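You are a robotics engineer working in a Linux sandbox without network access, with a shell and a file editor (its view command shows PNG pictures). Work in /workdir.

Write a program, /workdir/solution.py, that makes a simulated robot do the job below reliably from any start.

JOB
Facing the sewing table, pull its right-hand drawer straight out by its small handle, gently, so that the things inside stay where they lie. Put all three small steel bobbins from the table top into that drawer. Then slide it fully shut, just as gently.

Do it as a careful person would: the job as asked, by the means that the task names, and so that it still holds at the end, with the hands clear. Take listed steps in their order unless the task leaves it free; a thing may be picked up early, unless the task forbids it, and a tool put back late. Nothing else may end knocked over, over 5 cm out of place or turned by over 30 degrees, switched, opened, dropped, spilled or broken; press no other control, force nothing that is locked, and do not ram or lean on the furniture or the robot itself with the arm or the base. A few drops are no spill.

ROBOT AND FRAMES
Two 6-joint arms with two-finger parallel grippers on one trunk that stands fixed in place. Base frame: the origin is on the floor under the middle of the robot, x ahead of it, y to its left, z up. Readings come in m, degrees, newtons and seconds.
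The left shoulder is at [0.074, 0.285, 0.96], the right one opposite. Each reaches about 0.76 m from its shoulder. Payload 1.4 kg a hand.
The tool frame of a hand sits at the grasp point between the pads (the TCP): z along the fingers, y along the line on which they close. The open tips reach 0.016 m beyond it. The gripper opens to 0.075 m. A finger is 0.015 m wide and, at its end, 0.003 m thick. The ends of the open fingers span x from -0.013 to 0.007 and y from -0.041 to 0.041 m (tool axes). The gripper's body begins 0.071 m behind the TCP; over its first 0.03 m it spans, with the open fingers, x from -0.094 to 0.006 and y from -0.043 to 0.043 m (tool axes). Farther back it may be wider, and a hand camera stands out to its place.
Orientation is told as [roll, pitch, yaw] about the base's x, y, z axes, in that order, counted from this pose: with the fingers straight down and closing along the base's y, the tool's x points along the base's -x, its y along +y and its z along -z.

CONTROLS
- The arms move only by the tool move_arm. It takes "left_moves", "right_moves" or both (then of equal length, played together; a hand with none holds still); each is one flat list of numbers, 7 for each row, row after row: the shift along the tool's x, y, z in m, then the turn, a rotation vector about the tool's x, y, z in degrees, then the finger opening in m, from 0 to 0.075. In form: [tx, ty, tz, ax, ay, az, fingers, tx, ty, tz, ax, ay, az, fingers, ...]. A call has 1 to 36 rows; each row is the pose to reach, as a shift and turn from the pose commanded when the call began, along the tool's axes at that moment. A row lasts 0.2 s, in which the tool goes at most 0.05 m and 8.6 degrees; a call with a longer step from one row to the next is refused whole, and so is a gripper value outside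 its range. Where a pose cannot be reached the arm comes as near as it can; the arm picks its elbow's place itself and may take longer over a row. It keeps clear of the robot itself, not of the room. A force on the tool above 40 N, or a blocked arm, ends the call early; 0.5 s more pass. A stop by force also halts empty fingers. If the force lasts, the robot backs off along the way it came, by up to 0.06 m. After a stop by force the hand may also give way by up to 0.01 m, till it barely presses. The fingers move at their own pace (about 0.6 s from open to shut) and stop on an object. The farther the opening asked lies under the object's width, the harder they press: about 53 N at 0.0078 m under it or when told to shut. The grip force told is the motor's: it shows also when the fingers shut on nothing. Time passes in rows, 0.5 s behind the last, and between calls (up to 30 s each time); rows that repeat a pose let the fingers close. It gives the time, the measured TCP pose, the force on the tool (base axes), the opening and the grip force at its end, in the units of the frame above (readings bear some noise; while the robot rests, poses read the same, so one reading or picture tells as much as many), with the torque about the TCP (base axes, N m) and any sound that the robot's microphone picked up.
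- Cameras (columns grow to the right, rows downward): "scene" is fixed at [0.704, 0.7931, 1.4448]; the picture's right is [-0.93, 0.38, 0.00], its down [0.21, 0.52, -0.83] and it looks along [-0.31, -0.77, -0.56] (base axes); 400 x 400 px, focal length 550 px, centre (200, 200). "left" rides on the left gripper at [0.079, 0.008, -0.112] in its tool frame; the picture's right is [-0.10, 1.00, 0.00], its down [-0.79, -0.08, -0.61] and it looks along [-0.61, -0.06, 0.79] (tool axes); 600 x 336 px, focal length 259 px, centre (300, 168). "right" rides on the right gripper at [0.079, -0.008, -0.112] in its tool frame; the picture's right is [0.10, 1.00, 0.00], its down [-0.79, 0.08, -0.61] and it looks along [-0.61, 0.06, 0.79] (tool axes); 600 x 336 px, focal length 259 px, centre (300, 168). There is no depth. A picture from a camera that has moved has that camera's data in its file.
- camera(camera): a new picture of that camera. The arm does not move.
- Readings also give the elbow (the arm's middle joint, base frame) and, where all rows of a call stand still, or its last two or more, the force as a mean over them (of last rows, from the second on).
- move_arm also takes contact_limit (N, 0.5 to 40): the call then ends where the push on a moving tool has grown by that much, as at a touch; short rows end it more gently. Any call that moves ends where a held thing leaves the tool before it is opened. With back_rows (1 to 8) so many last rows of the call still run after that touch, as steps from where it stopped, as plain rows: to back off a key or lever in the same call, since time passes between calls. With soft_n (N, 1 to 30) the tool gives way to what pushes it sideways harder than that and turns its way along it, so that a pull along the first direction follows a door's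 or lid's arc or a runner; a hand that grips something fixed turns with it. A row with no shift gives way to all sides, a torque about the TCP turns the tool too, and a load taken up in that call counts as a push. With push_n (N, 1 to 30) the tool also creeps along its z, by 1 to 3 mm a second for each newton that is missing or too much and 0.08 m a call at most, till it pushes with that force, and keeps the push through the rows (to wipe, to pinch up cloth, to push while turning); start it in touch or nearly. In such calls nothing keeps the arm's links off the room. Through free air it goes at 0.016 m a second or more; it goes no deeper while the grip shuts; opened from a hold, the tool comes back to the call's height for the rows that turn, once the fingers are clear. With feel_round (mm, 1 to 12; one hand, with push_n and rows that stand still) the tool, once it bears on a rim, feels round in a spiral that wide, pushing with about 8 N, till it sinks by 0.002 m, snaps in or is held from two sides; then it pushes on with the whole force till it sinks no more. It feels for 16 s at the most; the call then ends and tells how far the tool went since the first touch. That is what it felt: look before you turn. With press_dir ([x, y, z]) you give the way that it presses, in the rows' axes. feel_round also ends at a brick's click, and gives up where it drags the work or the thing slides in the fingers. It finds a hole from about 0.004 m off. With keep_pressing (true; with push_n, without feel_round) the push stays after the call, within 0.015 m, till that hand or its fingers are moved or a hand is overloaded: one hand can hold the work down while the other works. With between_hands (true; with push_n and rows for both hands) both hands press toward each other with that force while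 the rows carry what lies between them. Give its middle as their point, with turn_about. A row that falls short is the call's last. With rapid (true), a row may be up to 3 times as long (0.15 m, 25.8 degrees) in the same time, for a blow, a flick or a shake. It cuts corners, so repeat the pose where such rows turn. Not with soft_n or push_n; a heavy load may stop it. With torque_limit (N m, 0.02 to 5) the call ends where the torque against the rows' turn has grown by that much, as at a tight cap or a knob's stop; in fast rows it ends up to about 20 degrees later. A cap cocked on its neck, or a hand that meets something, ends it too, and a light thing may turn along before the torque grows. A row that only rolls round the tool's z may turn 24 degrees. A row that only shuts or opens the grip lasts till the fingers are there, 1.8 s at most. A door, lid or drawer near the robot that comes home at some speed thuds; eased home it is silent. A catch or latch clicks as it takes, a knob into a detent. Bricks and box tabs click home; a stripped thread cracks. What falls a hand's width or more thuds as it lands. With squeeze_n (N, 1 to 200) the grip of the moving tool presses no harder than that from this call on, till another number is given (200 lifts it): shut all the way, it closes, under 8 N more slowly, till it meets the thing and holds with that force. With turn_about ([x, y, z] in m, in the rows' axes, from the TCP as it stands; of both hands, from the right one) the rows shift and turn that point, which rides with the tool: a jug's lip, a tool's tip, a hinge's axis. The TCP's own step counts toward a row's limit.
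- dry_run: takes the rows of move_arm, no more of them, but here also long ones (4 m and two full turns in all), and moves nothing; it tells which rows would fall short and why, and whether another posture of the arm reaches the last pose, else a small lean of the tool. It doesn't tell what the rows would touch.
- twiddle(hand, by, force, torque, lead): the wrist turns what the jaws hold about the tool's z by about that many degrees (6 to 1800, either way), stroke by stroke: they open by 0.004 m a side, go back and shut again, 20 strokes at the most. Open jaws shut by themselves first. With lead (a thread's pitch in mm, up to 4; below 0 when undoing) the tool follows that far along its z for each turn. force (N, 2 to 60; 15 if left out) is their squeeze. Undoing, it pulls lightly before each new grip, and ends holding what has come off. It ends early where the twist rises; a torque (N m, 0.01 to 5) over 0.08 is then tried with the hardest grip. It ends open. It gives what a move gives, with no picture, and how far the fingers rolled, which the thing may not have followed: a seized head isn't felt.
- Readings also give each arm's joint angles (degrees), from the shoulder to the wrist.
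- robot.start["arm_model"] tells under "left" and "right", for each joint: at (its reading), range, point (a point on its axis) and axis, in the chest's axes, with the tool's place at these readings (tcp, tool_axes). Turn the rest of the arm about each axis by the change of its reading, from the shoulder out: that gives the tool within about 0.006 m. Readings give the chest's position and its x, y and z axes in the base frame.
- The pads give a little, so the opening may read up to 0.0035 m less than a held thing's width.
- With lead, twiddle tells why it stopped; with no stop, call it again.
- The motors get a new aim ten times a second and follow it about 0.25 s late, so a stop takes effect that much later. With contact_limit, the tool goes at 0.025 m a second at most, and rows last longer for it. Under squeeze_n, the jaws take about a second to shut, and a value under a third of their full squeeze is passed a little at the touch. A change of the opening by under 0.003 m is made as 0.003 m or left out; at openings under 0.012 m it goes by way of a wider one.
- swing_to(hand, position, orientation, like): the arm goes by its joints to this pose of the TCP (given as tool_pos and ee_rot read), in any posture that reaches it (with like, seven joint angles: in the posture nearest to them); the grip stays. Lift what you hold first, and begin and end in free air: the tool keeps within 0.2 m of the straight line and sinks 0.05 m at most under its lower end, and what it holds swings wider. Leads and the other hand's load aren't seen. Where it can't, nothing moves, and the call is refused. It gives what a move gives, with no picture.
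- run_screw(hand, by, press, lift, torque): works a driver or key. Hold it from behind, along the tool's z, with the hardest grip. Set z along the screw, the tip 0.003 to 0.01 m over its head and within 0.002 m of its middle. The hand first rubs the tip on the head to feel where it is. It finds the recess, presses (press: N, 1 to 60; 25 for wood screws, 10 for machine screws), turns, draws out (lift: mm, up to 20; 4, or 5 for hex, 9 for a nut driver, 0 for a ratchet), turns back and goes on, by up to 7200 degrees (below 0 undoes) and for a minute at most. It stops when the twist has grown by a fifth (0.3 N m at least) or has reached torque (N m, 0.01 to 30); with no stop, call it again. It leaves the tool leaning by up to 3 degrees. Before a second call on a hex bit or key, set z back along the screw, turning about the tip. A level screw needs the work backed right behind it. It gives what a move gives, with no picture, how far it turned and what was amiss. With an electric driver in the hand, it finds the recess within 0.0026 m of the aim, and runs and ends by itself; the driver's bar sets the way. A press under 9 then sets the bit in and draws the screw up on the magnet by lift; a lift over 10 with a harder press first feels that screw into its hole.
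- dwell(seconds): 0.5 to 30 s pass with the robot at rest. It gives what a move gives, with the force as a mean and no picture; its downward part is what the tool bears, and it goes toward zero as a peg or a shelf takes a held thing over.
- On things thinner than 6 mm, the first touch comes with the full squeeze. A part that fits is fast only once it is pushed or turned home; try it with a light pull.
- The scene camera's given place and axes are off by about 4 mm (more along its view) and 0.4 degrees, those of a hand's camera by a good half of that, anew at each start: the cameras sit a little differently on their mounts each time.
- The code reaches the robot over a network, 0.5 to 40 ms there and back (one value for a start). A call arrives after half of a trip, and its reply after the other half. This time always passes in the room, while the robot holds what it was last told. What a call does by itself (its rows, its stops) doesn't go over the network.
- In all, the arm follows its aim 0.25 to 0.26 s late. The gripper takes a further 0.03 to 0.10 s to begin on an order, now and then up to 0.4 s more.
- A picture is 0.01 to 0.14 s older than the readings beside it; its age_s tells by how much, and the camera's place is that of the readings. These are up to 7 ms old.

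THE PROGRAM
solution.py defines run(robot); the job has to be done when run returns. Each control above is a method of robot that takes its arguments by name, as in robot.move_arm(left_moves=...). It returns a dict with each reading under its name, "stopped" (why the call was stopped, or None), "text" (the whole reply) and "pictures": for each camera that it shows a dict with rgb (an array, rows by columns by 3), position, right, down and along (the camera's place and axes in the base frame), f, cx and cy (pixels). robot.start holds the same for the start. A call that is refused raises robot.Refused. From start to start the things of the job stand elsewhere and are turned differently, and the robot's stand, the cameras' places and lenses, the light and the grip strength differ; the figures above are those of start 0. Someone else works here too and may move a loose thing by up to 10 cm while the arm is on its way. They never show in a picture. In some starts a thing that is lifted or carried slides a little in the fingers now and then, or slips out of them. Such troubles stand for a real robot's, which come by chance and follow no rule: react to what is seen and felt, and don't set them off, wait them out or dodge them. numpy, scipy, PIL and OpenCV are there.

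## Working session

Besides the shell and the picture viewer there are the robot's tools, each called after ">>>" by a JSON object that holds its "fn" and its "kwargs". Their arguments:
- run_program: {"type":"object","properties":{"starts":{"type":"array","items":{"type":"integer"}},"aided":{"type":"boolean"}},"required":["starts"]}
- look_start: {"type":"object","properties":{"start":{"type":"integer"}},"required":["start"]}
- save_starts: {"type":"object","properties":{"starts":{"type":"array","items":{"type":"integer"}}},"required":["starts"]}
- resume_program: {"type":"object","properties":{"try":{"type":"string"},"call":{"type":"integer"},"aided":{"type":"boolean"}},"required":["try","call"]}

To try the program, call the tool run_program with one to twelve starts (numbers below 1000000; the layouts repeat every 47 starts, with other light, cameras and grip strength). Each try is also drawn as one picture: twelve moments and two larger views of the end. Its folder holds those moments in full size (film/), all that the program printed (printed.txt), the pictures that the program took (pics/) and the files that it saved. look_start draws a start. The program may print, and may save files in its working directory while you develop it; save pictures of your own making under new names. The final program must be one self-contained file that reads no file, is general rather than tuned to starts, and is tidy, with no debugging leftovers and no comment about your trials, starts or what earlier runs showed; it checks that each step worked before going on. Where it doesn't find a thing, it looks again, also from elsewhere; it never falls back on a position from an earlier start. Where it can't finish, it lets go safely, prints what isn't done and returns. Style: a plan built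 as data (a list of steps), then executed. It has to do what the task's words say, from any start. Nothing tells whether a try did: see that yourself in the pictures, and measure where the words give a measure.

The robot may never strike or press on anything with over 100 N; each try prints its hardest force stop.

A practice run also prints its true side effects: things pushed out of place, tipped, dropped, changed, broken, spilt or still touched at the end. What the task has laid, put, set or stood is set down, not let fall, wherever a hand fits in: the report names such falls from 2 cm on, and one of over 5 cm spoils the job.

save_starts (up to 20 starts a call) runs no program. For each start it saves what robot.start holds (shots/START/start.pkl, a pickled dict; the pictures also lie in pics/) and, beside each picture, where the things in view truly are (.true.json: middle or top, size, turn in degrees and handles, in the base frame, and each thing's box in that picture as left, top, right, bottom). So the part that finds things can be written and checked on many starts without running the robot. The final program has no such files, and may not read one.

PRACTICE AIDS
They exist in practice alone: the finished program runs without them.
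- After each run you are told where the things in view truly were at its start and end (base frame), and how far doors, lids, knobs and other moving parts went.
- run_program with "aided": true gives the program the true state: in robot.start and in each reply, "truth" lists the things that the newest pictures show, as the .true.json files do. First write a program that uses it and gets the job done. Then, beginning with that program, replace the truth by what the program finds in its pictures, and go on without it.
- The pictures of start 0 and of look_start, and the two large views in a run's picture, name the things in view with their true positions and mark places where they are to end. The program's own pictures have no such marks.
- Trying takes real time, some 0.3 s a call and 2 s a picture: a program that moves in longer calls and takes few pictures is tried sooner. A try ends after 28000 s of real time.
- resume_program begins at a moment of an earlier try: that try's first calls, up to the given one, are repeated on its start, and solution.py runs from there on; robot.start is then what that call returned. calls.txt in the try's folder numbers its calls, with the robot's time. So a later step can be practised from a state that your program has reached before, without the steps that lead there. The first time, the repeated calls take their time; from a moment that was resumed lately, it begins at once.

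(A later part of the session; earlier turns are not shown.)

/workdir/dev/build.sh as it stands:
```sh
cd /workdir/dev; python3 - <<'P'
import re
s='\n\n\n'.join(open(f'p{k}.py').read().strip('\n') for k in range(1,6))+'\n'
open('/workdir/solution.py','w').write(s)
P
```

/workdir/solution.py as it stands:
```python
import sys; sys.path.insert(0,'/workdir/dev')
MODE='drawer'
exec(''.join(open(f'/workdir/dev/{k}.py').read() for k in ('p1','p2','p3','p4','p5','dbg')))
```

```bash
cd /workdir && for s in 434 329; do echo $s; grep -n "bear\|gap\|While\|table\|note\|grip" runs/033_start$s/trace.txt | tail -30 | cut -c1-150; done; grep -n "" runs/033_start434/calls.txt | sed -n 70,84p | cut -c1-200
```

```text
434
36:#47 bear [10.  0.  0.] f [9.2 0.  0. ] at [-281.   -23.9  669.2] F [-13.2  -3.9   1.5] rot [-1.  -0.1  0.7]
37:#48 bear [10.  0.  0.] f [10.9  0.   0. ] at [-280.   -23.8  669.2] F [-16.   -1.   -0.5] rot [-0.7 -0.2  1. ]
38:#49 bear [10.  0.  0.] f [12.7  0.   0. ] at [-279.5  -23.5  669.6] F [-15.2  -7.    0.9] rot [-0.5 -0.1  1.2]
39:#50 bear [10.  0.  0.] f [14.5  0.   0. ] at [-275.4  -23.7  669.2] F [-16.7  -2.5  -0.1] rot [-0.7 -0.1  1. ]
40:#51 bear [10.  0.  0.] f [15.7  0.   0. ] at [-266.3  -23.4  669.3] F [-17.1  -6.1   1.8] rot [-0.9 -0.4  0.6]
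41:#52 bear [25.  0.  0.] f [15.9  0.   0. ] at [-238.   -23.7  668.3] F [-17.6 -10.9   7. ] rot [-1.3 -0.9  0.1]
42:#53 bear [62.5  0.   0. ] f [15.2  0.   0. ] at [-175.3  -23.1  667.8] F [-15.7  -8.7   4.5] rot [-1.3 -0.7 -0. ]
43:#54 bear [139.3   0.    0. ] f [15.1  0.   0. ] at [-38.1 -22.9 665.7] F [-16.9 -16.6  12.6] rot [-1.4 -0.2  0.5]
44:#56 grip 0.036 0.0362 0.1 [-44.  -20.4 666.4] dip 26
46:#58  table right (69, 21) dr 53.1 place [707.1 -62.1 -44.9]
48:#60  table right (135, 34) dr 48.7 place [707.1 -62.7 -44.9]
51:#62  table right (21, 34) dr 48.7 place [707.1 -62.7 -44.9]
53:#64  table right (55, 12) dr 48.8 place [707.  -62.9 -44.8]
55:#66 grip 0 0.0097 51.9 [-51.5 -17.3 671.3] dip 9
56:#68 bear [5. 0. 0.] f [0. 0. 0.] at [-51.5 -17.3 670.6] F [ -5.1 -11.7   8.4] rot [-0.7 -1.  -0. ]
57:#69 bear [10.  0.  0.] f [1.3 0.  0. ] at [-50.3 -17.  671.7] F [ -8.2 -15.6   7.9] rot [-0.4 -1.2 -0.1]
58:#70 bear [10.  0.  0.] f [4. 0. 0.] at [-49.  -17.3 671.3] F [-12.4 -16.8  10.9] rot [-0.5 -1.3 -0.3]
59:#71 bear [10.  0.  0.] f [6.6 0.  0. ] at [-47.9 -17.7 671.6] F [-14.8 -18.8  12.1] rot [-0.5 -1.4 -0.4]
60:#72 bear [10.  0.  0.] f [9.4 0.  0. ] at [-47.1 -18.  671. ] F [-15.6 -15.7   9. ] rot [-0.6 -1.4 -0.4]
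61:#73 bear [10.  0.  0.] f [12.2  0.   0. ] at [-43.1 -18.4 670.9] F [-16.6 -17.2   9.6] rot [-0.7 -1.3 -0.6]
62:#74 bear [10.  0.  0.] f [14.1  0.   0. ] at [-35.6 -18.9 670.7] F [-17.9 -18.6  10.7] rot [-0.8 -1.1 -0.4]
63:#75 bear [22.  0.  0.] f [14.9  0.   0. ] at [-11.4 -19.1 670.8] F [-16.7 -18.1  11.6] rot [-0.9 -0.8 -0.5]
64:#76 bear [0. 0. 0.] f [16.1  0.   0. ] at [ -8.8 -18.9 671.1] F [-18.5 -18.7  12.1] rot [-0.9 -0.7 -0.4]
65:#77 bear [0. 0. 0.] f [17.3  0.   0. ] at [ -4.  -19.2 670.9] F [-19.2 -19.7  12.8] rot [-1.  -0.7 -0.4]
66:note #78 heard: thud
67:#78 bear [0. 0. 0.] f [17.6  0.   0. ] at [  2.9 -19.3 671.8] F [-15.4 -12.3   7.4] rot [-0.8 -0.8 -0.5] heard: thud
68:#79 bear [0. 0. 0.] f [17.1  0.   0. ] at [  2.8 -18.8 671.5] F [-19.4 -20.2  12.3] rot [-0.9 -0.8 -0.4]
69:#82 grip 0.036 0.0359 0.1 [  0.4 -18.4 671.1] dip 10
71:#84  table right (50, 13) dr -1.5 place [707.1 -62.9 -44.8]
73:#86  table right (120, 17) dr 0.2 place [706.9 -63.1 -44.8]
329
39:#50  table left (42, 31) dr 45.4 place [647.  -67.6 -45.7]
41:#52  table left (36, 21) dr 45.4 place [647.2 -67.8 -45.7]
43:#54 grip 0 0.0099 53.2 [-46.4 -15.6 671.8] dip 15
44:#56 bear [5. 0. 0.] f [0. 0. 0.] at [-46.  -15.3 670.9] F [-15.6  -2.8   9.9] rot [ 0.1 -0.5  0.1]
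45:#57 bear [10.  0.  0.] f [5. 0. 0.] at [-39.9 -15.9 670.8] F [-20.5  -4.   13.5] rot [ 0.1 -0.8  0. ]
46:#58 bear [25.  0.  0.] f [10.  0.  0.] at [-16.4 -15.2 671.1] F [-17.7  -2.5   9.4] rot [ 0.  -0.7  0.1]
47:#59 bear [5.6 0.  0. ] f [13.1  0.   0. ] at [-12.4 -15.9 671.3] F [-17.2  -2.6   8. ] rot [ 0.1 -0.4 -0.1]
48:#60 bear [0. 0. 0.] f [18.7  0.   0. ] at [-11.3 -15.7 671. ] F [-15.9  -1.4   7.1] rot [-0.1 -0.3 -0.1]
49:#61 bear [0. 0. 0.] f [18.2  0.   0. ] at [-10.9 -15.6 671.7] F [-16.4  -2.    7.6] rot [-0.  -0.4 -0.1]
50:#62 bear [0. 0. 0.] f [19.3  0.   0. ] at [-10.9 -15.6 671.7] F [-13.   -1.3   5.3] rot [-0.  -0.4 -0.1]
51:#63 bear [0. 0. 0.] f [21.3  0.   0. ] at [ -9.5 -15.3 670.8] F [-20.7  -4.2  11. ] rot [-0.1  0.1 -0.1]
52:#64 bear [0. 0. 0.] f [20.1  0.   0. ] at [ -8.5 -15.1 671.6] F [-18.   -3.3   7.8] rot [-0.1  0.1 -0.1]
53:#65 bear [0. 0. 0.] f [19.8  0.   0. ] at [ -8.3 -16.  671.6] F [-14.6  -1.1   6.7] rot [-0.1  0.1 -0.1]
54:#66 bear [0. 0. 0.] f [21.4  0.   0. ] at [ -7.  -15.7 671.3] F [-18.9  -2.    9. ] rot [-0.2  0.3 -0.1]
55:#67 bear [0. 0. 0.] f [20.3  0.   0. ] at [ -5.3 -15.4 672.3] F [-17.   -1.7   8.4] rot [-0.1  0.2 -0.1]
56:#68 bear [0. 0. 0.] f [18.5  0.   0. ] at [ -5.3 -15.4 670.8] F [-18.7  -2.8  10.2] rot [-0.2  0.4 -0.1]
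57:#69 bear [0. 0. 0.] f [20.5  0.   0. ] at [ -3.6 -15.  672.2] F [-15.8  -2.2   6.8] rot [-0.1  0.2 -0.1]
58:#70 bear [0. 0. 0.] f [18.3  0.   0. ] at [ -3.4 -15.  671.6] F [-10.9  -2.1   1.8] rot [-0.2  0.3 -0.1]
59:#71 bear [0. 0. 0.] f [20.  0.  0.] at [ -1.8 -15.9 671.7] F [-17.5  -3.3   8.7] rot [-0.2  0.3 -0.2]
60:#72 bear [0. 0. 0.] f [17.9  0.   0. ] at [ -1.1 -15.7 672.2] F [-19.3  -3.3  10. ] rot [-0.1  0.2 -0.2]
61:#73 bear [0. 0. 0.] f [18.2  0.   0. ] at [ -0.6 -15.6 671.5] F [-14.4  -2.4   6.2] rot [-0.1  0.2 -0.2]
62:#74 bear [0. 0. 0.] f [19.1  0.   0. ] at [  0.  -15.5 672. ] F [-17.4  -3.    8.9] rot [-0.1  0.1 -0.2]
63:#75 bear [0. 0. 0.] f [19.4  0.   0. ] at [  0.4 -15.4 672.3] F [-15.5  -1.5   7.3] rot [-0.1  0.1 -0.2]
64:#76 bear [0. 0. 0.] f [20.6  0.   0. ] at [  0.2 -15.5 671.9] F [-15.8  -1.6   7.1] rot [-0.1  0.2 -0.2]
65:#77 bear [0. 0. 0.] f [22.9  0.   0. ] at [  1.6 -15.2 672.1] F [-15.5  -1.7   7.1] rot [-0.2  0.3 -0.2]
66:#78 bear [0. 0. 0.] f [21.5  0.   0. ] at [  1.9 -15.1 672.4] F [-16.1  -3.3   7.9] rot [-0.2  0.3 -0.2]
67:#79 bear [0. 0. 0.] f [22.8  0.   0. ] at [  1.9 -15.1 671.4] F [-20.   -3.2   8.7] rot [-0.2  0.5 -0.2]
68:#82 grip 0.036 0.0358 0.1 [  1.9 -14.5 671.8] dip 15
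70:#84  table left (54, 16) dr -1.6 place [647.3 -67.8 -45.7]
73:#87  table right (108, 33) dr -0.9 place [647.  -68.3 -45.7]
70:70 163.0 s move_arm
71:71 165.4 s move_arm
72:72 167.7 s move_arm
73:73 170.1 s move_arm
74:74 172.2 s move_arm
75:75 174.3 s move_arm
76:76 177.5 s move_arm
77:77 180.6 s move_arm
78:78 183.6 s move_arm
79:79 186.3 s move_arm
80:80 187.9 s move_arm
81:81 189.3 s move_arm
82:82 190.4 s move_arm
83:83 192.4 s move_arm
84:84 192.4 s camera
```

```bash
cd /workdir && sh dev/build.sh && python3 -c "import solution" && awk 'length>120' solution.py | wc -l && wc -l solution.py && cp solution.py dev/final_v2.py && (python3 -m pyflakes solution.py 2>&1 | head)
```

```text
0
1381 solution.py
python3.13: No module named pyflakes
```

>>> {"fn": "run_program", "kwargs": {"starts": [435,436,437,438,439,440,441,442,443]}}

```text
start 435: the program ran to its end; ended at 319 s after 162 calls; force stops 0; side effects: none; picture: runs/034_start435/film.png
truly, at the start (base frame, m): sewing table right drawer middle [0.787, -0.211, 0.651], slid to 0.0 (shut 0.0, open 0.34); bobbin middle [0.547, -0.286, 0.757], turned 106.0 degrees; bobbin middle [0.569, -0.233, 0.757], turned -74.0 degrees; bobbin middle [0.713, -0.25, 0.757], turned -82.0 degrees; rough stone middle [0.364, -0.512, 0.865], turned 116.0 degrees; rough stone middle [0.406, -0.557, 0.864], turned -103.0 degrees; rough stone middle [0.31, -0.566, 0.863], turned 160.0 degrees; stone tray middle [0.332, -0.587, 0.862], turned -135.0 degrees; rough stone middle [0.353, -0.608, 0.864], turned 169.0 degrees; pin cushion middle [0.672, -0.431, 0.77]; rough stone middle [0.258, -0.619, 0.863], turned 64.0 degrees; rough stone middle [0.3, -0.661, 0.863], turned -176.0 degrees
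truly, at the end (base frame, m): sewing table right drawer middle [0.787, -0.211, 0.651], slid to 0.0 (shut 0.0, open 0.34); rough stone middle [0.364, -0.512, 0.865], turned 116.0 degrees; rough stone middle [0.406, -0.557, 0.864], turned -103.0 degrees; rough stone middle [0.31, -0.566, 0.863], turned 160.0 degrees; stone tray middle [0.332, -0.587, 0.862], turned -135.0 degrees; rough stone middle [0.353, -0.608, 0.864], turned 169.0 degrees; rough stone middle [0.258, -0.619, 0.863], turned 64.0 degrees; rough stone middle [0.3, -0.661, 0.863], turned -176.0 degrees; stone tumbler power switch middle [0.488, -0.679, 0.887], slid to -0.0 (shut 0.0, open 0.012); pin cushion middle [0.672, -0.431, 0.77]
truly, parts that move: sewing table right drawer slides from 0 (shut) to 340 (open) mm: 0 at the start, 0 to 290.3 on the way, 0 at the end; stone tumbler power switch slides from 0 (shut) to 12 (open) mm: -0 at the start, -0 to -0 on the way, -0 at the end; sewing machine power switch slides from 0 (shut) to 12 (open) mm: -0 at the start, -0 to -0 on the way, -0 at the end; sewing machine stitch dial turns from 0 (shut) to 180 (open) degrees: 0 at the start, 0 to 0 on the way, 0 at the end; sewing machine hand wheel turns from 0 (shut) to 360 (open) degrees: -0 at the start, -0 to -0 on the way, -0 at the end; sewing machine run switch slides from 0 (shut) to 12 (open) mm: -0 at the start, -0 to -0 on the way, -0 at the end; sewing machine needle bar slides from 0 (shut) to 12 (open) mm: 0.2 at the start, 0.2 to 0.2 on the way, 0.2 at the end
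While trying to put bobbin 1 of 3 in: the bobbin is not in the fingers.
All steps are done.

start 436: the program ran to its end; ended at 310 s after 148 calls; force stops 1, the hardest at 40 N; side effects: none; picture: runs/034_start436/film.png
truly, at the start (base frame, m): sewing table right drawer middle [0.858, -0.211, 0.651], slid to 0.0 (shut 0.0, open 0.34); bobbin middle [0.73, -0.211, 0.757], turned 106.0 degrees; bobbin middle [0.645, -0.287, 0.757], turned 141.0 degrees; bobbin middle [0.712, -0.288, 0.757], turned -131.0 degrees; rough stone middle [0.434, -0.512, 0.865], turned 116.0 degrees; rough stone middle [0.381, -0.566, 0.863], turned 160.0 degrees; rough stone middle [0.477, -0.557, 0.864], turned -103.0 degrees; stone tray middle [0.403, -0.587, 0.862], turned -135.0 degrees; rough stone middle [0.424, -0.608, 0.864], turned 169.0 degrees; rough stone middle [0.328, -0.619, 0.863], turned 64.0 degrees
truly, at the end (base frame, m): sewing table right drawer middle [0.858, -0.211, 0.651], slid to 0.0 (shut 0.0, open 0.34); bobbin middle [0.778, -0.228, 0.644], turned 121.0 degrees; rough stone middle [0.434, -0.512, 0.865], turned 116.0 degrees; rough stone middle [0.381, -0.566, 0.863], turned 160.0 degrees; rough stone middle [0.477, -0.557, 0.864], turned -103.0 degrees; stone tray middle [0.403, -0.587, 0.862], turned -135.0 degrees; rough stone middle [0.424, -0.608, 0.864], turned 169.0 degrees; rough stone middle [0.328, -0.619, 0.863], turned 64.0 degrees; rough stone middle [0.371, -0.661, 0.863], turned -176.0 degrees
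truly, parts that move: sewing table right drawer slides from 0 (shut) to 340 (open) mm: 0 at the start, 0 to 288.7 on the way, 0 at the end; sewing machine power switch slides from 0 (shut) to 12 (open) mm: -0 at the start, -0 to -0 on the way, -0 at the end; sewing machine stitch dial turns from 0 (shut) to 180 (open) degrees: 0 at the start, 0 to 0 on the way, 0 at the end; stone tumbler power switch slides from 0 (shut) to 12 (open) mm: -0 at the start, -0 to -0 on the way, -0 at the end; sewing machine hand wheel turns from 0 (shut) to 360 (open) degrees: -0 at the start, -0 to -0 on the way, -0 at the end; sewing machine run switch slides from 0 (shut) to 12 (open) mm: -0 at the start, -0 to -0 on the way, -0 at the end; sewing machine needle bar slides from 0 (shut) to 12 (open) mm: 0.2 at the start, 0.2 to 0.2 on the way, 0.2 at the end
All steps are done.

start 437: the program ran to its end; ended at 282 s after 139 calls; force stops 0; side effects: none; picture: runs/034_start437/film.png
truly, at the start (base frame, m): sewing table right drawer middle [0.752, -0.246, 0.651], slid to 0.0 (shut 0.0, open 0.34); bobbin middle [0.72, -0.305, 0.757], turned 43.0 degrees; bobbin middle [0.598, -0.228, 0.757], turned 24.0 degrees; bobbin middle [0.46, -0.34, 0.757], turned -85.0 degrees; rough stone middle [0.328, -0.547, 0.865], turned 116.0 degrees; rough stone middle [0.371, -0.592, 0.864], turned -103.0 degrees; rough stone middle [0.275, -0.601, 0.863], turned 160.0 degrees; stone tray middle [0.297, -0.622, 0.862], turned -135.0 degrees; rough stone middle [0.318, -0.644, 0.864], turned 169.0 degrees; rough stone middle [0.222, -0.654, 0.863], turned 64.0 degrees
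truly, at the end (base frame, m): sewing table right drawer middle [0.752, -0.246, 0.651], slid to 0.0 (shut 0.0, open 0.34); rough stone middle [0.328, -0.547, 0.865], turned 116.0 degrees; rough stone middle [0.371, -0.592, 0.864], turned -103.0 degrees; rough stone middle [0.275, -0.601, 0.863], turned 160.0 degrees; stone tray middle [0.297, -0.622, 0.862], turned -135.0 degrees; rough stone middle [0.318, -0.644, 0.864], turned 169.0 degrees; rough stone middle [0.222, -0.654, 0.863], turned 64.0 degrees; pin cushion middle [0.636, -0.467, 0.77]
truly, parts that move: sewing table right drawer slides from 0 (shut) to 340 (open) mm: 0 at the start, 0 to 293.9 on the way, 0 at the end; sewing machine stitch dial turns from 0 (shut) to 180 (open) degrees: 0 at the start, 0 to 0 on the way, 0 at the end; sewing machine power switch slides from 0 (shut) to 12 (open) mm: -0 at the start, -0 to -0 on the way, -0 at the end; sewing machine hand wheel turns from 0 (shut) to 360 (open) degrees: -0 at the start, -0 to -0 on the way, -0 at the end; sewing machine run switch slides from 0 (shut) to 12 (open) mm: -0 at the start, -0 to -0 on the way, -0 at the end; sewing machine needle bar slides from 0 (shut) to 12 (open) mm: 0.2 at the start, 0.2 to 0.2 on the way, 0.2 at the end; sewing machine presser foot slides from 0 (shut) to 14 (open) mm: 0.1 at the start, 0.1 to 0.1 on the way, 0.1 at the end
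All steps are done.

start 438: the program ran to its end; ended at 300 s after 143 calls; force stops 0; side effects: none; picture: runs/034_start438/film.png
truly, at the start (base frame, m): sewing table right drawer middle [0.787, -0.281, 0.651], slid to 0.0 (shut 0.0, open 0.34); bobbin middle [0.689, -0.265, 0.757], turned 11.0 degrees; bobbin middle [0.576, -0.375, 0.757], turned 128.0 degrees; bobbin middle [0.595, -0.454, 0.757], turned 138.0 degrees; rough stone middle [0.364, -0.583, 0.865], turned 116.0 degrees; rough stone middle [0.406, -0.627, 0.864], turned -103.0 degrees; stone tray middle [0.332, -0.658, 0.862], turned -135.0 degrees
truly, at the end (base frame, m): sewing table right drawer middle [0.787, -0.281, 0.651], slid to 0.0 (shut 0.0, open 0.34); bobbin middle [0.672, -0.37, 0.644], turned 158.0 degrees; bobbin middle [0.728, -0.344, 0.645], turned -150.0 degrees; rough stone middle [0.364, -0.583, 0.865], turned 116.0 degrees; rough stone middle [0.406, -0.627, 0.864], turned -103.0 degrees; stone tray middle [0.332, -0.658, 0.862], turned -135.0 degrees; rough stone middle [0.353, -0.679, 0.864], turned 169.0 degrees
truly, parts that move: sewing table right drawer slides from 0 (shut) to 340 (open) mm: 0 at the start, 0 to 288.4 on the way, 0 at the end; sewing machine power switch slides from 0 (shut) to 12 (open) mm: -0 at the start, -0 to -0 on the way, -0 at the end; sewing machine stitch dial turns from 0 (shut) to 180 (open) degrees: 0 at the start, 0 to 0 on the way, 0 at the end; stone tumbler power switch slides from 0 (shut) to 12 (open) mm: -0 at the start, -0 to -0 on the way, -0 at the end; sewing machine hand wheel turns from 0 (shut) to 360 (open) degrees: -0 at the start, -0 to -0 on the way, -0 at the end; sewing machine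 run switch slides from 0 (shut) to 12 (open) mm: -0 at the start, -0 to -0 on the way, -0 at the end; sewing machine needle bar slides from 0 (shut) to 12 (open) mm: 0.2 at the start, 0.2 to 0.2 on the way, 0.2 at the end; sewing machine presser foot slides from 0 (shut) to 14 (open) mm: 0.1 at the start, 0.1 to 0.1 on the way, 0.1 at the end
All steps are done.

start 439: the program ran to its end; ended at 296 s after 143 calls; force stops 0; side effects: none; picture: runs/034_start439/film.png
truly, at the start (base frame, m): sewing table right drawer middle [0.787, -0.14, 0.651], slid to 0.0 (shut 0.0, open 0.34); bobbin middle [0.564, -0.107, 0.757], turned 94.0 degrees; bobbin middle [0.706, -0.12, 0.757], turned -32.0 degrees; bobbin middle [0.732, -0.278, 0.757], turned 158.0 degrees; rough stone middle [0.364, -0.441, 0.865], turned 116.0 degrees; rough stone middle [0.406, -0.486, 0.864], turned -103.0 degrees; rough stone middle [0.31, -0.495, 0.863], turned 160.0 degrees; stone tray middle [0.332, -0.516, 0.862], turned -135.0 degrees; rough stone middle [0.353, -0.538, 0.864], turned 169.0 degrees; pin cushion middle [0.672, -0.361, 0.77]; rough stone middle [0.3, -0.591, 0.863], turned -176.0 degrees
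truly, at the end (base frame, m): sewing table right drawer middle [0.787, -0.14, 0.651], slid to 0.0 (shut 0.0, open 0.34); rough stone middle [0.364, -0.441, 0.865], turned 116.0 degrees; rough stone middle [0.406, -0.486, 0.864], turned -103.0 degrees; rough stone middle [0.31, -0.495, 0.863], turned 160.0 degrees; stone tray middle [0.332, -0.516, 0.862], turned -135.0 degrees; rough stone middle [0.353, -0.538, 0.864], turned 169.0 degrees; rough stone middle [0.258, -0.548, 0.863], turned 64.0 degrees; rough stone middle [0.3, -0.591, 0.863], turned -176.0 degrees; stone tumbler power switch middle [0.488, -0.608, 0.887], slid to -0.0 (shut 0.0, open 0.012); pin cushion middle [0.672, -0.361, 0.77]
truly, parts that move: sewing table right drawer slides from 0 (shut) to 340 (open) mm: 0 at the start, 0 to 294.3 on the way, 0 at the end; stone tumbler power switch slides from 0 (shut) to 12 (open) mm: -0 at the start, -0 to -0 on the way, -0 at the end; sewing machine power switch slides from 0 (shut) to 12 (open) mm: -0 at the start, -0 to -0 on the way, -0 at the end; sewing machine stitch dial turns from 0 (shut) to 180 (open) degrees: 0 at the start, 0 to 0 on the way, 0 at the end; sewing machine hand wheel turns from 0 (shut) to 360 (open) degrees: -0 at the start, -0 to -0 on the way, -0 at the end; sewing machine run switch slides from 0 (shut) to 12 (open) mm: -0 at the start, -0 to -0 on the way, -0 at the end; sewing machine needle bar slides from 0 (shut) to 12 (open) mm: 0.2 at the start, 0.2 to 0.2 on the way, 0.2 at the end; sewing machine presser foot slides from 0 (shut) to 14 (open) mm: 0.1 at the start, 0.1 to 0.1 on the way, 0.1 at the end
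All steps are done.

start 440: the program ran to its end; ended at 357 s after 176 calls; force stops 0; side effects: none; picture: runs/034_start440/film.png
truly, at the start (base frame, m): sewing table right drawer middle [0.858, -0.211, 0.651], slid to 0.0 (shut 0.0, open 0.34); bobbin middle [0.74, -0.243, 0.757], turned -70.0 degrees; bobbin middle [0.571, -0.385, 0.757], turned -5.0 degrees; bobbin middle [0.581, -0.281, 0.757], turned -148.0 degrees; rough stone middle [0.434, -0.512, 0.865], turned 116.0 degrees; rough stone middle [0.381, -0.566, 0.863], turned 160.0 degrees; stone tray middle [0.403, -0.587, 0.862], turned -135.0 degrees; rough stone middle [0.477, -0.557, 0.864], turned -103.0 degrees; rough stone middle [0.328, -0.619, 0.863], turned 64.0 degrees; rough stone middle [0.424, -0.608, 0.864], turned 169.0 degrees; rough stone middle [0.371, -0.661, 0.863], turned -176.0 degrees
truly, at the end (base frame, m): sewing table right drawer middle [0.858, -0.211, 0.651], slid to 0.0 (shut 0.0, open 0.34); bobbin middle [0.786, -0.209, 0.645], turned -61.0 degrees; bobbin middle [0.805, -0.265, 0.645], turned 10.0 degrees; bobbin middle [0.751, -0.307, 0.645], turned -151.0 degrees; rough stone middle [0.434, -0.512, 0.865], turned 116.0 degrees; rough stone middle [0.381, -0.566, 0.863], turned 160.0 degrees; rough stone middle [0.477, -0.557, 0.864], turned -103.0 degrees; stone tray middle [0.403, -0.587, 0.862], turned -135.0 degrees; rough stone middle [0.424, -0.608, 0.864], turned 169.0 degrees; rough stone middle [0.328, -0.619, 0.863], turned 64.0 degrees; rough stone middle [0.371, -0.661, 0.863], turned -176.0 degrees
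truly, parts that move: sewing table right drawer slides from 0 (shut) to 340 (open) mm: 0 at the start, 0 to 289.2 on the way, 0 at the end; sewing machine power switch slides from 0 (shut) to 12 (open) mm: -0 at the start, -0 to -0 on the way, -0 at the end; sewing machine stitch dial turns from 0 (shut) to 180 (open) degrees: 0 at the start, 0 to 0 on the way, 0 at the end; stone tumbler power switch slides from 0 (shut) to 12 (open) mm: -0 at the start, -0 to -0 on the way, -0 at the end; sewing machine hand wheel turns from 0 (shut) to 360 (open) degrees: -0 at the start, -0 to -0 on the way, -0 at the end; sewing machine needle bar slides from 0 (shut) to 12 (open) mm: 0.2 at the start, 0.2 to 0.2 on the way, 0.2 at the end
While trying to put bobbin 1 of 3 in: the bobbin is not in the fingers.
All steps are done.

start 441: the program ran to its end; ended at 286 s after 136 calls; force stops 0; side effects: none; picture: runs/034_start441/film.png
truly, at the start (base frame, m): sewing table right drawer middle [0.787, -0.14, 0.651], slid to 0.0 (shut 0.0, open 0.34); bobbin middle [0.711, -0.24, 0.757], turned 118.0 degrees; bobbin middle [0.638, -0.257, 0.757], turned -108.0 degrees; bobbin middle [0.569, -0.354, 0.757], turned -164.0 degrees; rough stone middle [0.258, -0.548, 0.863], turned 64.0 degrees; rough stone middle [0.31, -0.495, 0.863], turned 160.0 degrees; stone tray middle [0.332, -0.516, 0.862], turned -135.0 degrees; rough stone middle [0.3, -0.591, 0.863], turned -176.0 degrees; rough stone middle [0.353, -0.538, 0.864], turned 169.0 degrees; rough stone middle [0.364, -0.441, 0.865], turned 116.0 degrees; rough stone middle [0.406, -0.486, 0.864], turned -103.0 degrees; pot saucer middle [0.148, -0.643, 0.862], turned 135.0 degrees;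 clay pot middle [0.233, -0.757, 0.895], turned 135.0 degrees; stone tumbler power switch middle [0.488, -0.608, 0.887], slid to -0.0 (shut 0.0, open 0.012); potting bench left drawer middle [0.228, -0.698, 0.751], slid to 0.0 (shut 0.0, open 0.34); soil scoop middle [0.127, -0.806, 0.871], turned 135.0 degrees
truly, at the end (base frame, m): sewing table right drawer middle [0.787, -0.14, 0.651], slid to -0.0 (shut 0.0, open 0.34); rough stone middle [0.364, -0.441, 0.865], turned 116.0 degrees; rough stone middle [0.406, -0.486, 0.864], turned -103.0 degrees; rough stone middle [0.31, -0.495, 0.863], turned 160.0 degrees; stone tray middle [0.332, -0.516, 0.862], turned -135.0 degrees; rough stone middle [0.353, -0.538, 0.864], turned 169.0 degrees; rough stone middle [0.258, -0.548, 0.863], turned 64.0 degrees; rough stone middle [0.3, -0.591, 0.863], turned -176.0 degrees; stone tumbler power switch middle [0.488, -0.608, 0.887], slid to -0.0 (shut 0.0, open 0.012); pin cushion middle [0.672, -0.361, 0.77]; stone tumbler lid middle [0.52, -0.718, 1.025], turned to -0.0 degrees (shut 0.0, open 95.0); pot saucer middle [0.148, -0.643, 0.862], turned 135.0 degrees
truly, parts that move: sewing table right drawer slides from 0 (shut) to 340 (open) mm: 0 at the start, 0 to 293.4 on the way, -0 at the end; stone tumbler power switch slides from 0 (shut) to 12 (open) mm: -0 at the start, -0 to -0 on the way, -0 at the end; potting bench left drawer slides from 0 (shut) to 340 (open) mm: 0 at the start, 0 to 0 on the way, 0 at the end; stone tumbler lid turns from 0 (shut) to 95 (open) degrees: -0 at the start, -0 to -0 on the way, -0 at the end; sewing machine power switch slides from 0 (shut) to 12 (open) mm: -0 at the start, -0 to -0 on the way, -0 at the end; sewing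 machine stitch dial turns from 0 (shut) to 180 (open) degrees: 0 at the start, 0 to 0 on the way, 0 at the end; sewing machine hand wheel turns from 0 (shut) to 360 (open) degrees: -0 at the start, -0 to -0 on the way, -0 at the end; sewing machine needle bar slides from 0 (shut) to 12 (open) mm: 0.2 at the start, 0.2 to 0.2 on the way, 0.2 at the end
All steps are done.

start 442: the program ran to its end; ended at 422 s after 223 calls; force stops 0; side effects: bobbin tipped; picture: runs/034_start442/film.png
truly, at the start (base frame, m): sewing table right drawer middle [0.822, -0.175, 0.651], slid to 0.0 (shut 0.0, open 0.34); bobbin middle [0.642, -0.289, 0.757], turned -136.0 degrees; bobbin middle [0.645, -0.228, 0.757], turned -130.0 degrees; bobbin middle [0.523, -0.252, 0.757], turned 78.0 degrees; rough stone middle [0.293, -0.583, 0.863], turned 64.0 degrees; rough stone middle [0.345, -0.53, 0.863], turned 160.0 degrees; stone tray middle [0.368, -0.552, 0.862], turned -135.0 degrees; rough stone middle [0.335, -0.626, 0.863], turned -176.0 degrees; rough stone middle [0.399, -0.477, 0.865], turned 116.0 degrees; rough stone middle [0.388, -0.573, 0.864], turned 169.0 degrees; pot saucer middle [0.184, -0.679, 0.862], turned 135.0 degrees; rough stone middle [0.442, -0.521, 0.864], turned -103.0 degrees; clay pot middle [0.269, -0.792, 0.895], turned 135.0 degrees; potting bench left drawer middle [0.264, -0.734, 0.751], slid to 0.0 (shut 0.0, open 0.34); soil scoop middle [0.163, -0.841, 0.871], turned 135.0 degrees; stone tumbler middle [0.559, -0.757, 0.935], turned -135.0 degrees
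truly, at the end (base frame, m): sewing table right drawer middle [0.822, -0.175, 0.651], slid to 0.0 (shut 0.0, open 0.34); rough stone middle [0.399, -0.477, 0.865], turned 116.0 degrees; rough stone middle [0.345, -0.53, 0.863], turned 160.0 degrees; rough stone middle [0.442, -0.521, 0.864], turned -103.0 degrees; stone tray middle [0.368, -0.552, 0.862], turned -135.0 degrees; rough stone middle [0.388, -0.573, 0.864], turned 169.0 degrees; rough stone middle [0.293, -0.583, 0.863], turned 64.0 degrees; rough stone middle [0.335, -0.626, 0.863], turned -176.0 degrees; stone tumbler power switch middle [0.523, -0.643, 0.887], slid to -0.0 (shut 0.0, open 0.012)
truly, parts that move: sewing table right drawer slides from 0 (shut) to 340 (open) mm: 0 at the start, 0 to 295.1 on the way, 0 at the end; potting bench left drawer slides from 0 (shut) to 340 (open) mm: 0 at the start, 0 to 0 on the way, 0 at the end; stone tumbler power switch slides from 0 (shut) to 12 (open) mm: -0 at the start, -0 to -0 on the way, -0 at the end; sewing machine power switch slides from 0 (shut) to 12 (open) mm: -0 at the start, -0 to -0 on the way, -0 at the end; sewing machine stitch dial turns from 0 (shut) to 180 (open) degrees: 0 at the start, 0 to 0 on the way, 0 at the end; sewing machine hand wheel turns from 0 (shut) to 360 (open) degrees: -0 at the start, -0 to -0 on the way, -0 at the end; stone tumbler lid turns from 0 (shut) to 95 (open) degrees: -0 at the start, -0 to -0 on the way, -0 at the end; sewing machine needle bar slides from 0 (shut) to 12 (open) mm: 0.2 at the start, 0.2 to 0.2 on the way, 0.2 at the end
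While trying to put bobbin 1 of 3 in: the right arm was stopped (stopped in row 8 (right hand): the held thing left the tool; the commanded pose is now the measured one).
While trying to put bobbin 3 of 3 in: a bobbin lies out of reach.
While trying to put bobbin 3 of 3 in: a bobbin lies out of reach.
While trying to put bobbin 3 of 3 in: a bobbin lies out of reach.
While trying to put bobbin 3 of 3 in: a bobbin lies out of reach.
While trying to put bobbin 3 of 3 in: a bobbin lies out of reach.
While trying to put bobbin 3 of 3 in: a bobbin lies out of reach.
While trying to put bobbin 3 of 3 in: a bobbin lies out of reach.
Not done: put bobbin 3 of 3 in.

start 443: the program ran to its end; ended at 313 s after 156 calls; force stops 1, the hardest at 40 N; side effects: none; picture: runs/034_start443/film.png
truly, at the start (base frame, m): sewing table right drawer middle [0.787, -0.211, 0.651], slid to 0.0 (shut 0.0, open 0.34); bobbin middle [0.598, -0.284, 0.757], turned 2.0 degrees; bobbin middle [0.73, -0.369, 0.757], turned 57.0 degrees; bobbin middle [0.516, -0.375, 0.757], turned 56.0 degrees; rough stone middle [0.364, -0.512, 0.865], turned 116.0 degrees; rough stone middle [0.31, -0.566, 0.863], turned 160.0 degrees; rough stone middle [0.406, -0.557, 0.864], turned -103.0 degrees; stone tray middle [0.332, -0.587, 0.862], turned -135.0 degrees; stone tumbler power switch middle [0.488, -0.679, 0.887], slid to -0.0 (shut 0.0, open 0.012); pin cushion middle [0.672, -0.431, 0.77]
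truly, at the end (base frame, m): sewing table right drawer middle [0.787, -0.211, 0.651], slid to 0.0 (shut 0.0, open 0.34); rough stone middle [0.364, -0.512, 0.865], turned 116.0 degrees; rough stone middle [0.406, -0.557, 0.864], turned -103.0 degrees; stone tray middle [0.332, -0.587, 0.862], turned -135.0 degrees; rough stone middle [0.353, -0.608, 0.864], turned 169.0 degrees; rough stone middle [0.258, -0.619, 0.863], turned 64.0 degrees; stone tumbler power switch middle [0.488, -0.679, 0.887], slid to -0.0 (shut 0.0, open 0.012); pin cushion middle [0.672, -0.431, 0.77]
truly, parts that move: sewing table right drawer slides from 0 (shut) to 340 (open) mm: 0 at the start, 0 to 294.2 on the way, 0 at the end; stone tumbler power switch slides from 0 (shut) to 12 (open) mm: -0 at the start, -0 to -0 on the way, -0 at the end; sewing machine power switch slides from 0 (shut) to 12 (open) mm: -0 at the start, -0 to -0 on the way, -0 at the end; sewing machine stitch dial turns from 0 (shut) to 180 (open) degrees: 0 at the start, 0 to 0 on the way, 0 at the end; sewing machine needle bar slides from 0 (shut) to 12 (open) mm: 0.2 at the start, 0.2 to 0.2 on the way, 0.2 at the end; sewing machine run switch slides from 0 (shut) to 12 (open) mm: -0 at the start, -0 to -0 on the way, -0 at the end; sewing machine hand wheel turns from 0 (shut) to 360 (open) degrees: -0 at the start, -0 to -0 on the way, -0 at the end
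All steps are done.
```

View /workdir/runs/034_start442/film.png

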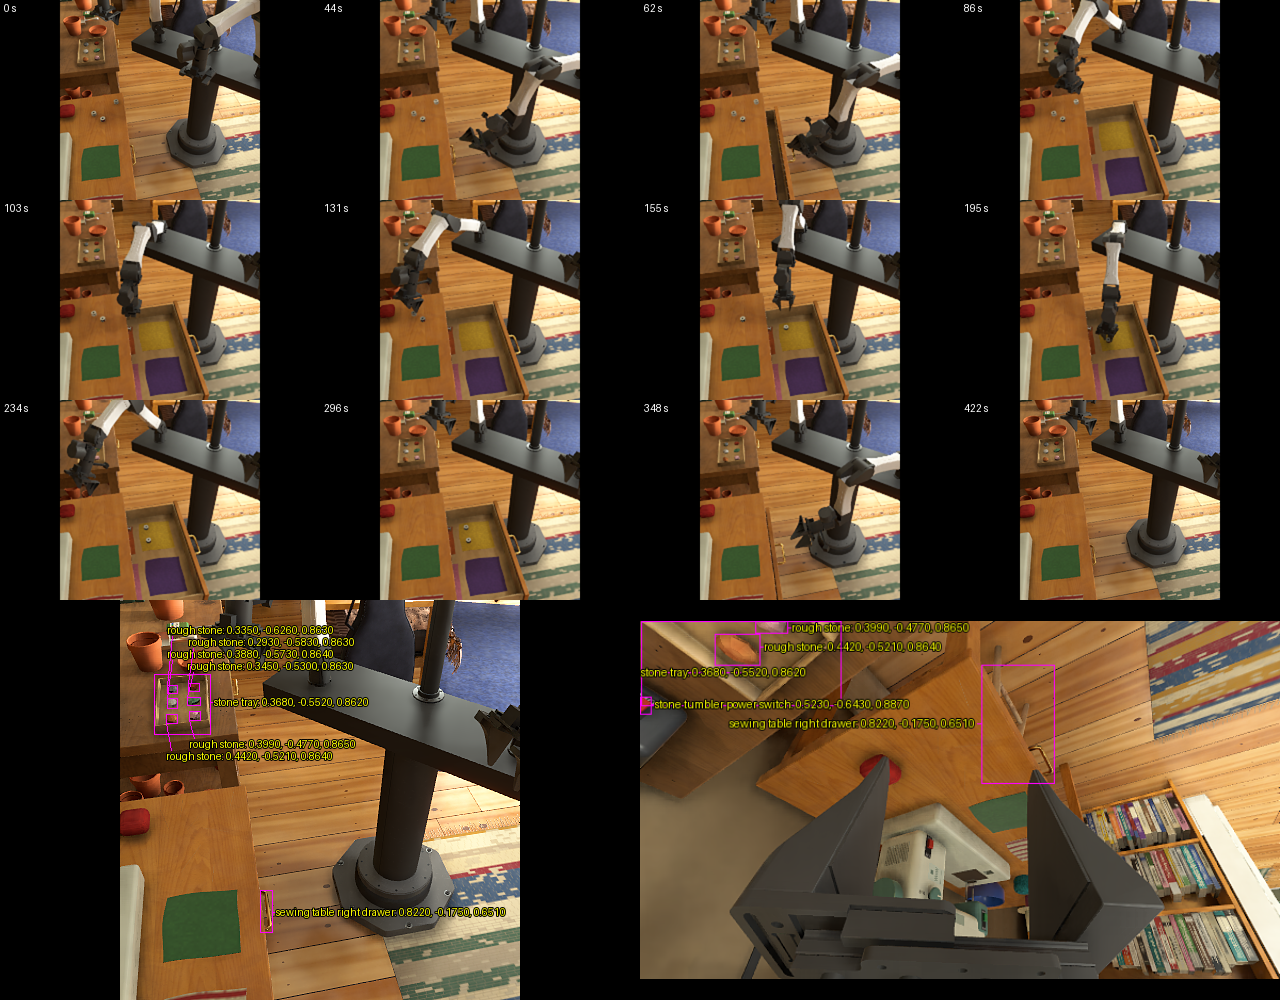

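```bash
cd /workdir/runs/034_start442 && ls . && ls pics | grep png | tr '\n' ' ' && cat calls.txt | awk '{printf "%s:%s:%s ",$1,$2,substr($4,1,1)}' | cut -c1-3000
```

```text
calls.txt
film
film.png
pics
printed.txt
solution.py
000_left.png 000_right.png 000_scene.png 002_left.png 005_left.png 007_right.png 010_right.png 011_scene.png 014_left.png 016_left.png 034_left.png 038_right.png 042_right.png 044_right.png 059_right.png 062_right.png 064_right.png 067_right.png 069_right.png 072_right.png 075_right.png 078_right.png 095_right.png 097_right.png 100_right.png 102_right.png 104_right.png 107_right.png 110_right.png 112_right.png 125_right.png 128_right.png 130_right.png 132_right.png 134_right.png 137_right.png 139_right.png 141_right.png 143_right.png 146_right.png 149_right.png 151_right.png 162_right.png 165_right.png 168_right.png 172_right.png 175_right.png 178_right.png 181_right.png 184_right.png 188_left.png 190_left.png 207_left.png 210_right.png 214_left.png 216_left.png 256_left.png 259_right.png 1:2.6:m 2:2.6:c 3:5.5:m 4:5.5:c 5:9.8:m 6:9.8:c 7:12.7:m 8:12.8:c 9:13.3:c 10:43.6:m 11:43.6:c 12:46.0:m 13:46.0:c 14:48.5:m 15:49.6:m 16:51.2:m 17:53.7:m 18:56.4:m 19:58.7:m 20:61.7:m 21:67.0:m 22:69.7:m 23:71.2:m 24:72.4:m 25:74.3:m 26:74.3:c 27:79.1:m 28:81.5:m 29:81.5:c 30:83.9:m 31:85.8:m 32:85.8:c 33:88.3:m 34:88.3:c 35:90.8:m 36:92.1:m 37:93.4:m 38:94.7:m 39:95.8:m 40:97.6:m 41:99.5:m 42:101.8:m 43:103.1:m 44:104.2:m 45:106.5:m 46:106.5:c 47:110.1:m 48:110.2:c 49:113.3:m 50:113.4:c 51:116.7:m 52:116.7:c 53:120.8:m 54:120.9:c 55:124.4:m 56:124.4:c 57:126.9:m 58:129.0:m 59:129.0:c 60:131.4:m 61:131.4:c 62:133.7:m 63:135.0:m 64:136.8:m 65:138.1:m 66:139.2:m 67:140.9:m 68:143.7:m 69:147.3:m 70:149.3:m 71:150.8:m 72:153.2:m 73:155.5:m 74:157.4:m 75:157.4:c 76:161.3:m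 77:161.3:c 78:164.5:m 79:164.5:c 80:167.9:m 81:167.9:c 82:172.0:m 83:172.0:c 84:175.5:m 85:175.6:c 86:178.0:m 87:180.1:m 88:180.1:c 89:182.4:m 90:182.5:c 91:184.8:m 92:185.9:m 93:187.6:m 94:189.6:m 95:192.9:m 96:194.9:m 97:195.8:m 98:197.9:m 99:200.2:m 100:202.2:m 101:202.2:c 102:206.2:m 103:206.2:c 104:209.3:m 105:209.3:c 106:212.6:m 107:212.6:c 108:216.7:m 109:216.7:c 110:220.2:m 111:220.2:c 112:223.6:m 113:223.7:c 114:227.0:m 115:227.0:c 116:231.2:m 117:231.2:c 118:234.4:m 119:234.4:c 120:237.7:m 121:241.6:m 122:241.6:c 123:243.9:m 124:243.9:c 125:246.3:m 126:247.8:m 127:249.2:m 128:253.7:m 129:258.8:m 130:260.5:m 131:262.6:m 132:266.6:m 133:266.6:c 134:269.2:m 135:270.1:m 136:270.1:c 137:272.7:m 138:273.6:m 139:273.6:c 140:276.2:m 141:277.1:m 142:277.1:c 143:279.7:m 144:280.6:m 145:280.7:c 146:283.3:m 147:284.2:m 148:284.2:c 149:286.8:m 150:287.8:m 151:287.8:c 152:290.4:m 153:291.3:m 154:291.3:c 155:295.6:m 156:299.7:m 157:299.7:c 158:302.1:m 159:302.1:c 160:304.6:m 161:306.1:m 162:307.6:m 163:308.9:m 164:310.2:m 165:312.2:m 166:314.5:m 167:316.6:m 168:318.8:m 169:321.5:m 170:326.4:m 171:327.9:m 172:329.9:m 173:331.8:m 174:331.8:c 175:337.0:m 176:339.8:m 177:339.9:c 178:343.4:m 179:348.1:m 180:348.1:c 181:350.5:m 182:350.6:c 183:353.1:m 184:354.8:m 185:356.4:m 186:357.9:m 187:359.2:m 188:360.7:m 189:363.1:m 190:365.2:m 191:367.1:m 192:369.2:m 193:371.4:m 194:372.9:m 195:374.6:m 196:376.1:m 197:377.7:m 198:379.2:m 199:380.7:m 200:382.4:m 201:384.0:m 202:385.7:m 203:387.4:m 204:388.9:m 205:390.5:m 206:392.0:m 207:393.5:m 208:395.0:m 209:396.8:m 210:398.3:m 211:399.8:m 212:401.3:m 213:402.9:m 214:404.4:m 215:405.9:m 216:407.4:m 217:408.6:m 218:410.5:m 219:410.5:c 220:416.0:m 221:418.8:m 222:418.8:c 223:422.2:m 
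```

```bash
cd /workdir/runs/034_start442 && sed -n 33,47p calls.txt | cut -c1-250; python3 - <<'E'
import cv2,numpy as np
n=['044','059','062','069','097','100','128','143','146','149']
ims=[cv2.putText(cv2.resize(cv2.imread(f'pics/{k}_right.png'),None,fx=1.4,fy=1.4),k,(5,20),0,.7,(0,255,255),2) for k in n[:8]]
cv2.imwrite('/workdir/dev/b.png',np.vstack([np.hstack(ims[i:i+2]) for i in range(0,8,2)]))
E
ls film
```

```text
33 88.3 s move_arm
34 88.3 s camera
35 90.8 s move_arm
36 92.1 s move_arm
37 93.4 s move_arm
38 94.7 s move_arm
39 95.8 s move_arm
40 97.6 s move_arm
41 99.5 s move_arm
42 101.8 s move_arm
43 103.1 s move_arm
44 104.2 s move_arm
45 106.5 s move_arm
46 106.5 s camera
47 110.1 s move_arm
00_0s.png
01_44s.png
02_62s.png
03_86s.png
04_103s.png
05_131s.png
06_155s.png
07_195s.png
08_234s.png
09_296s.png
10_348s.png
11_422s.png
```

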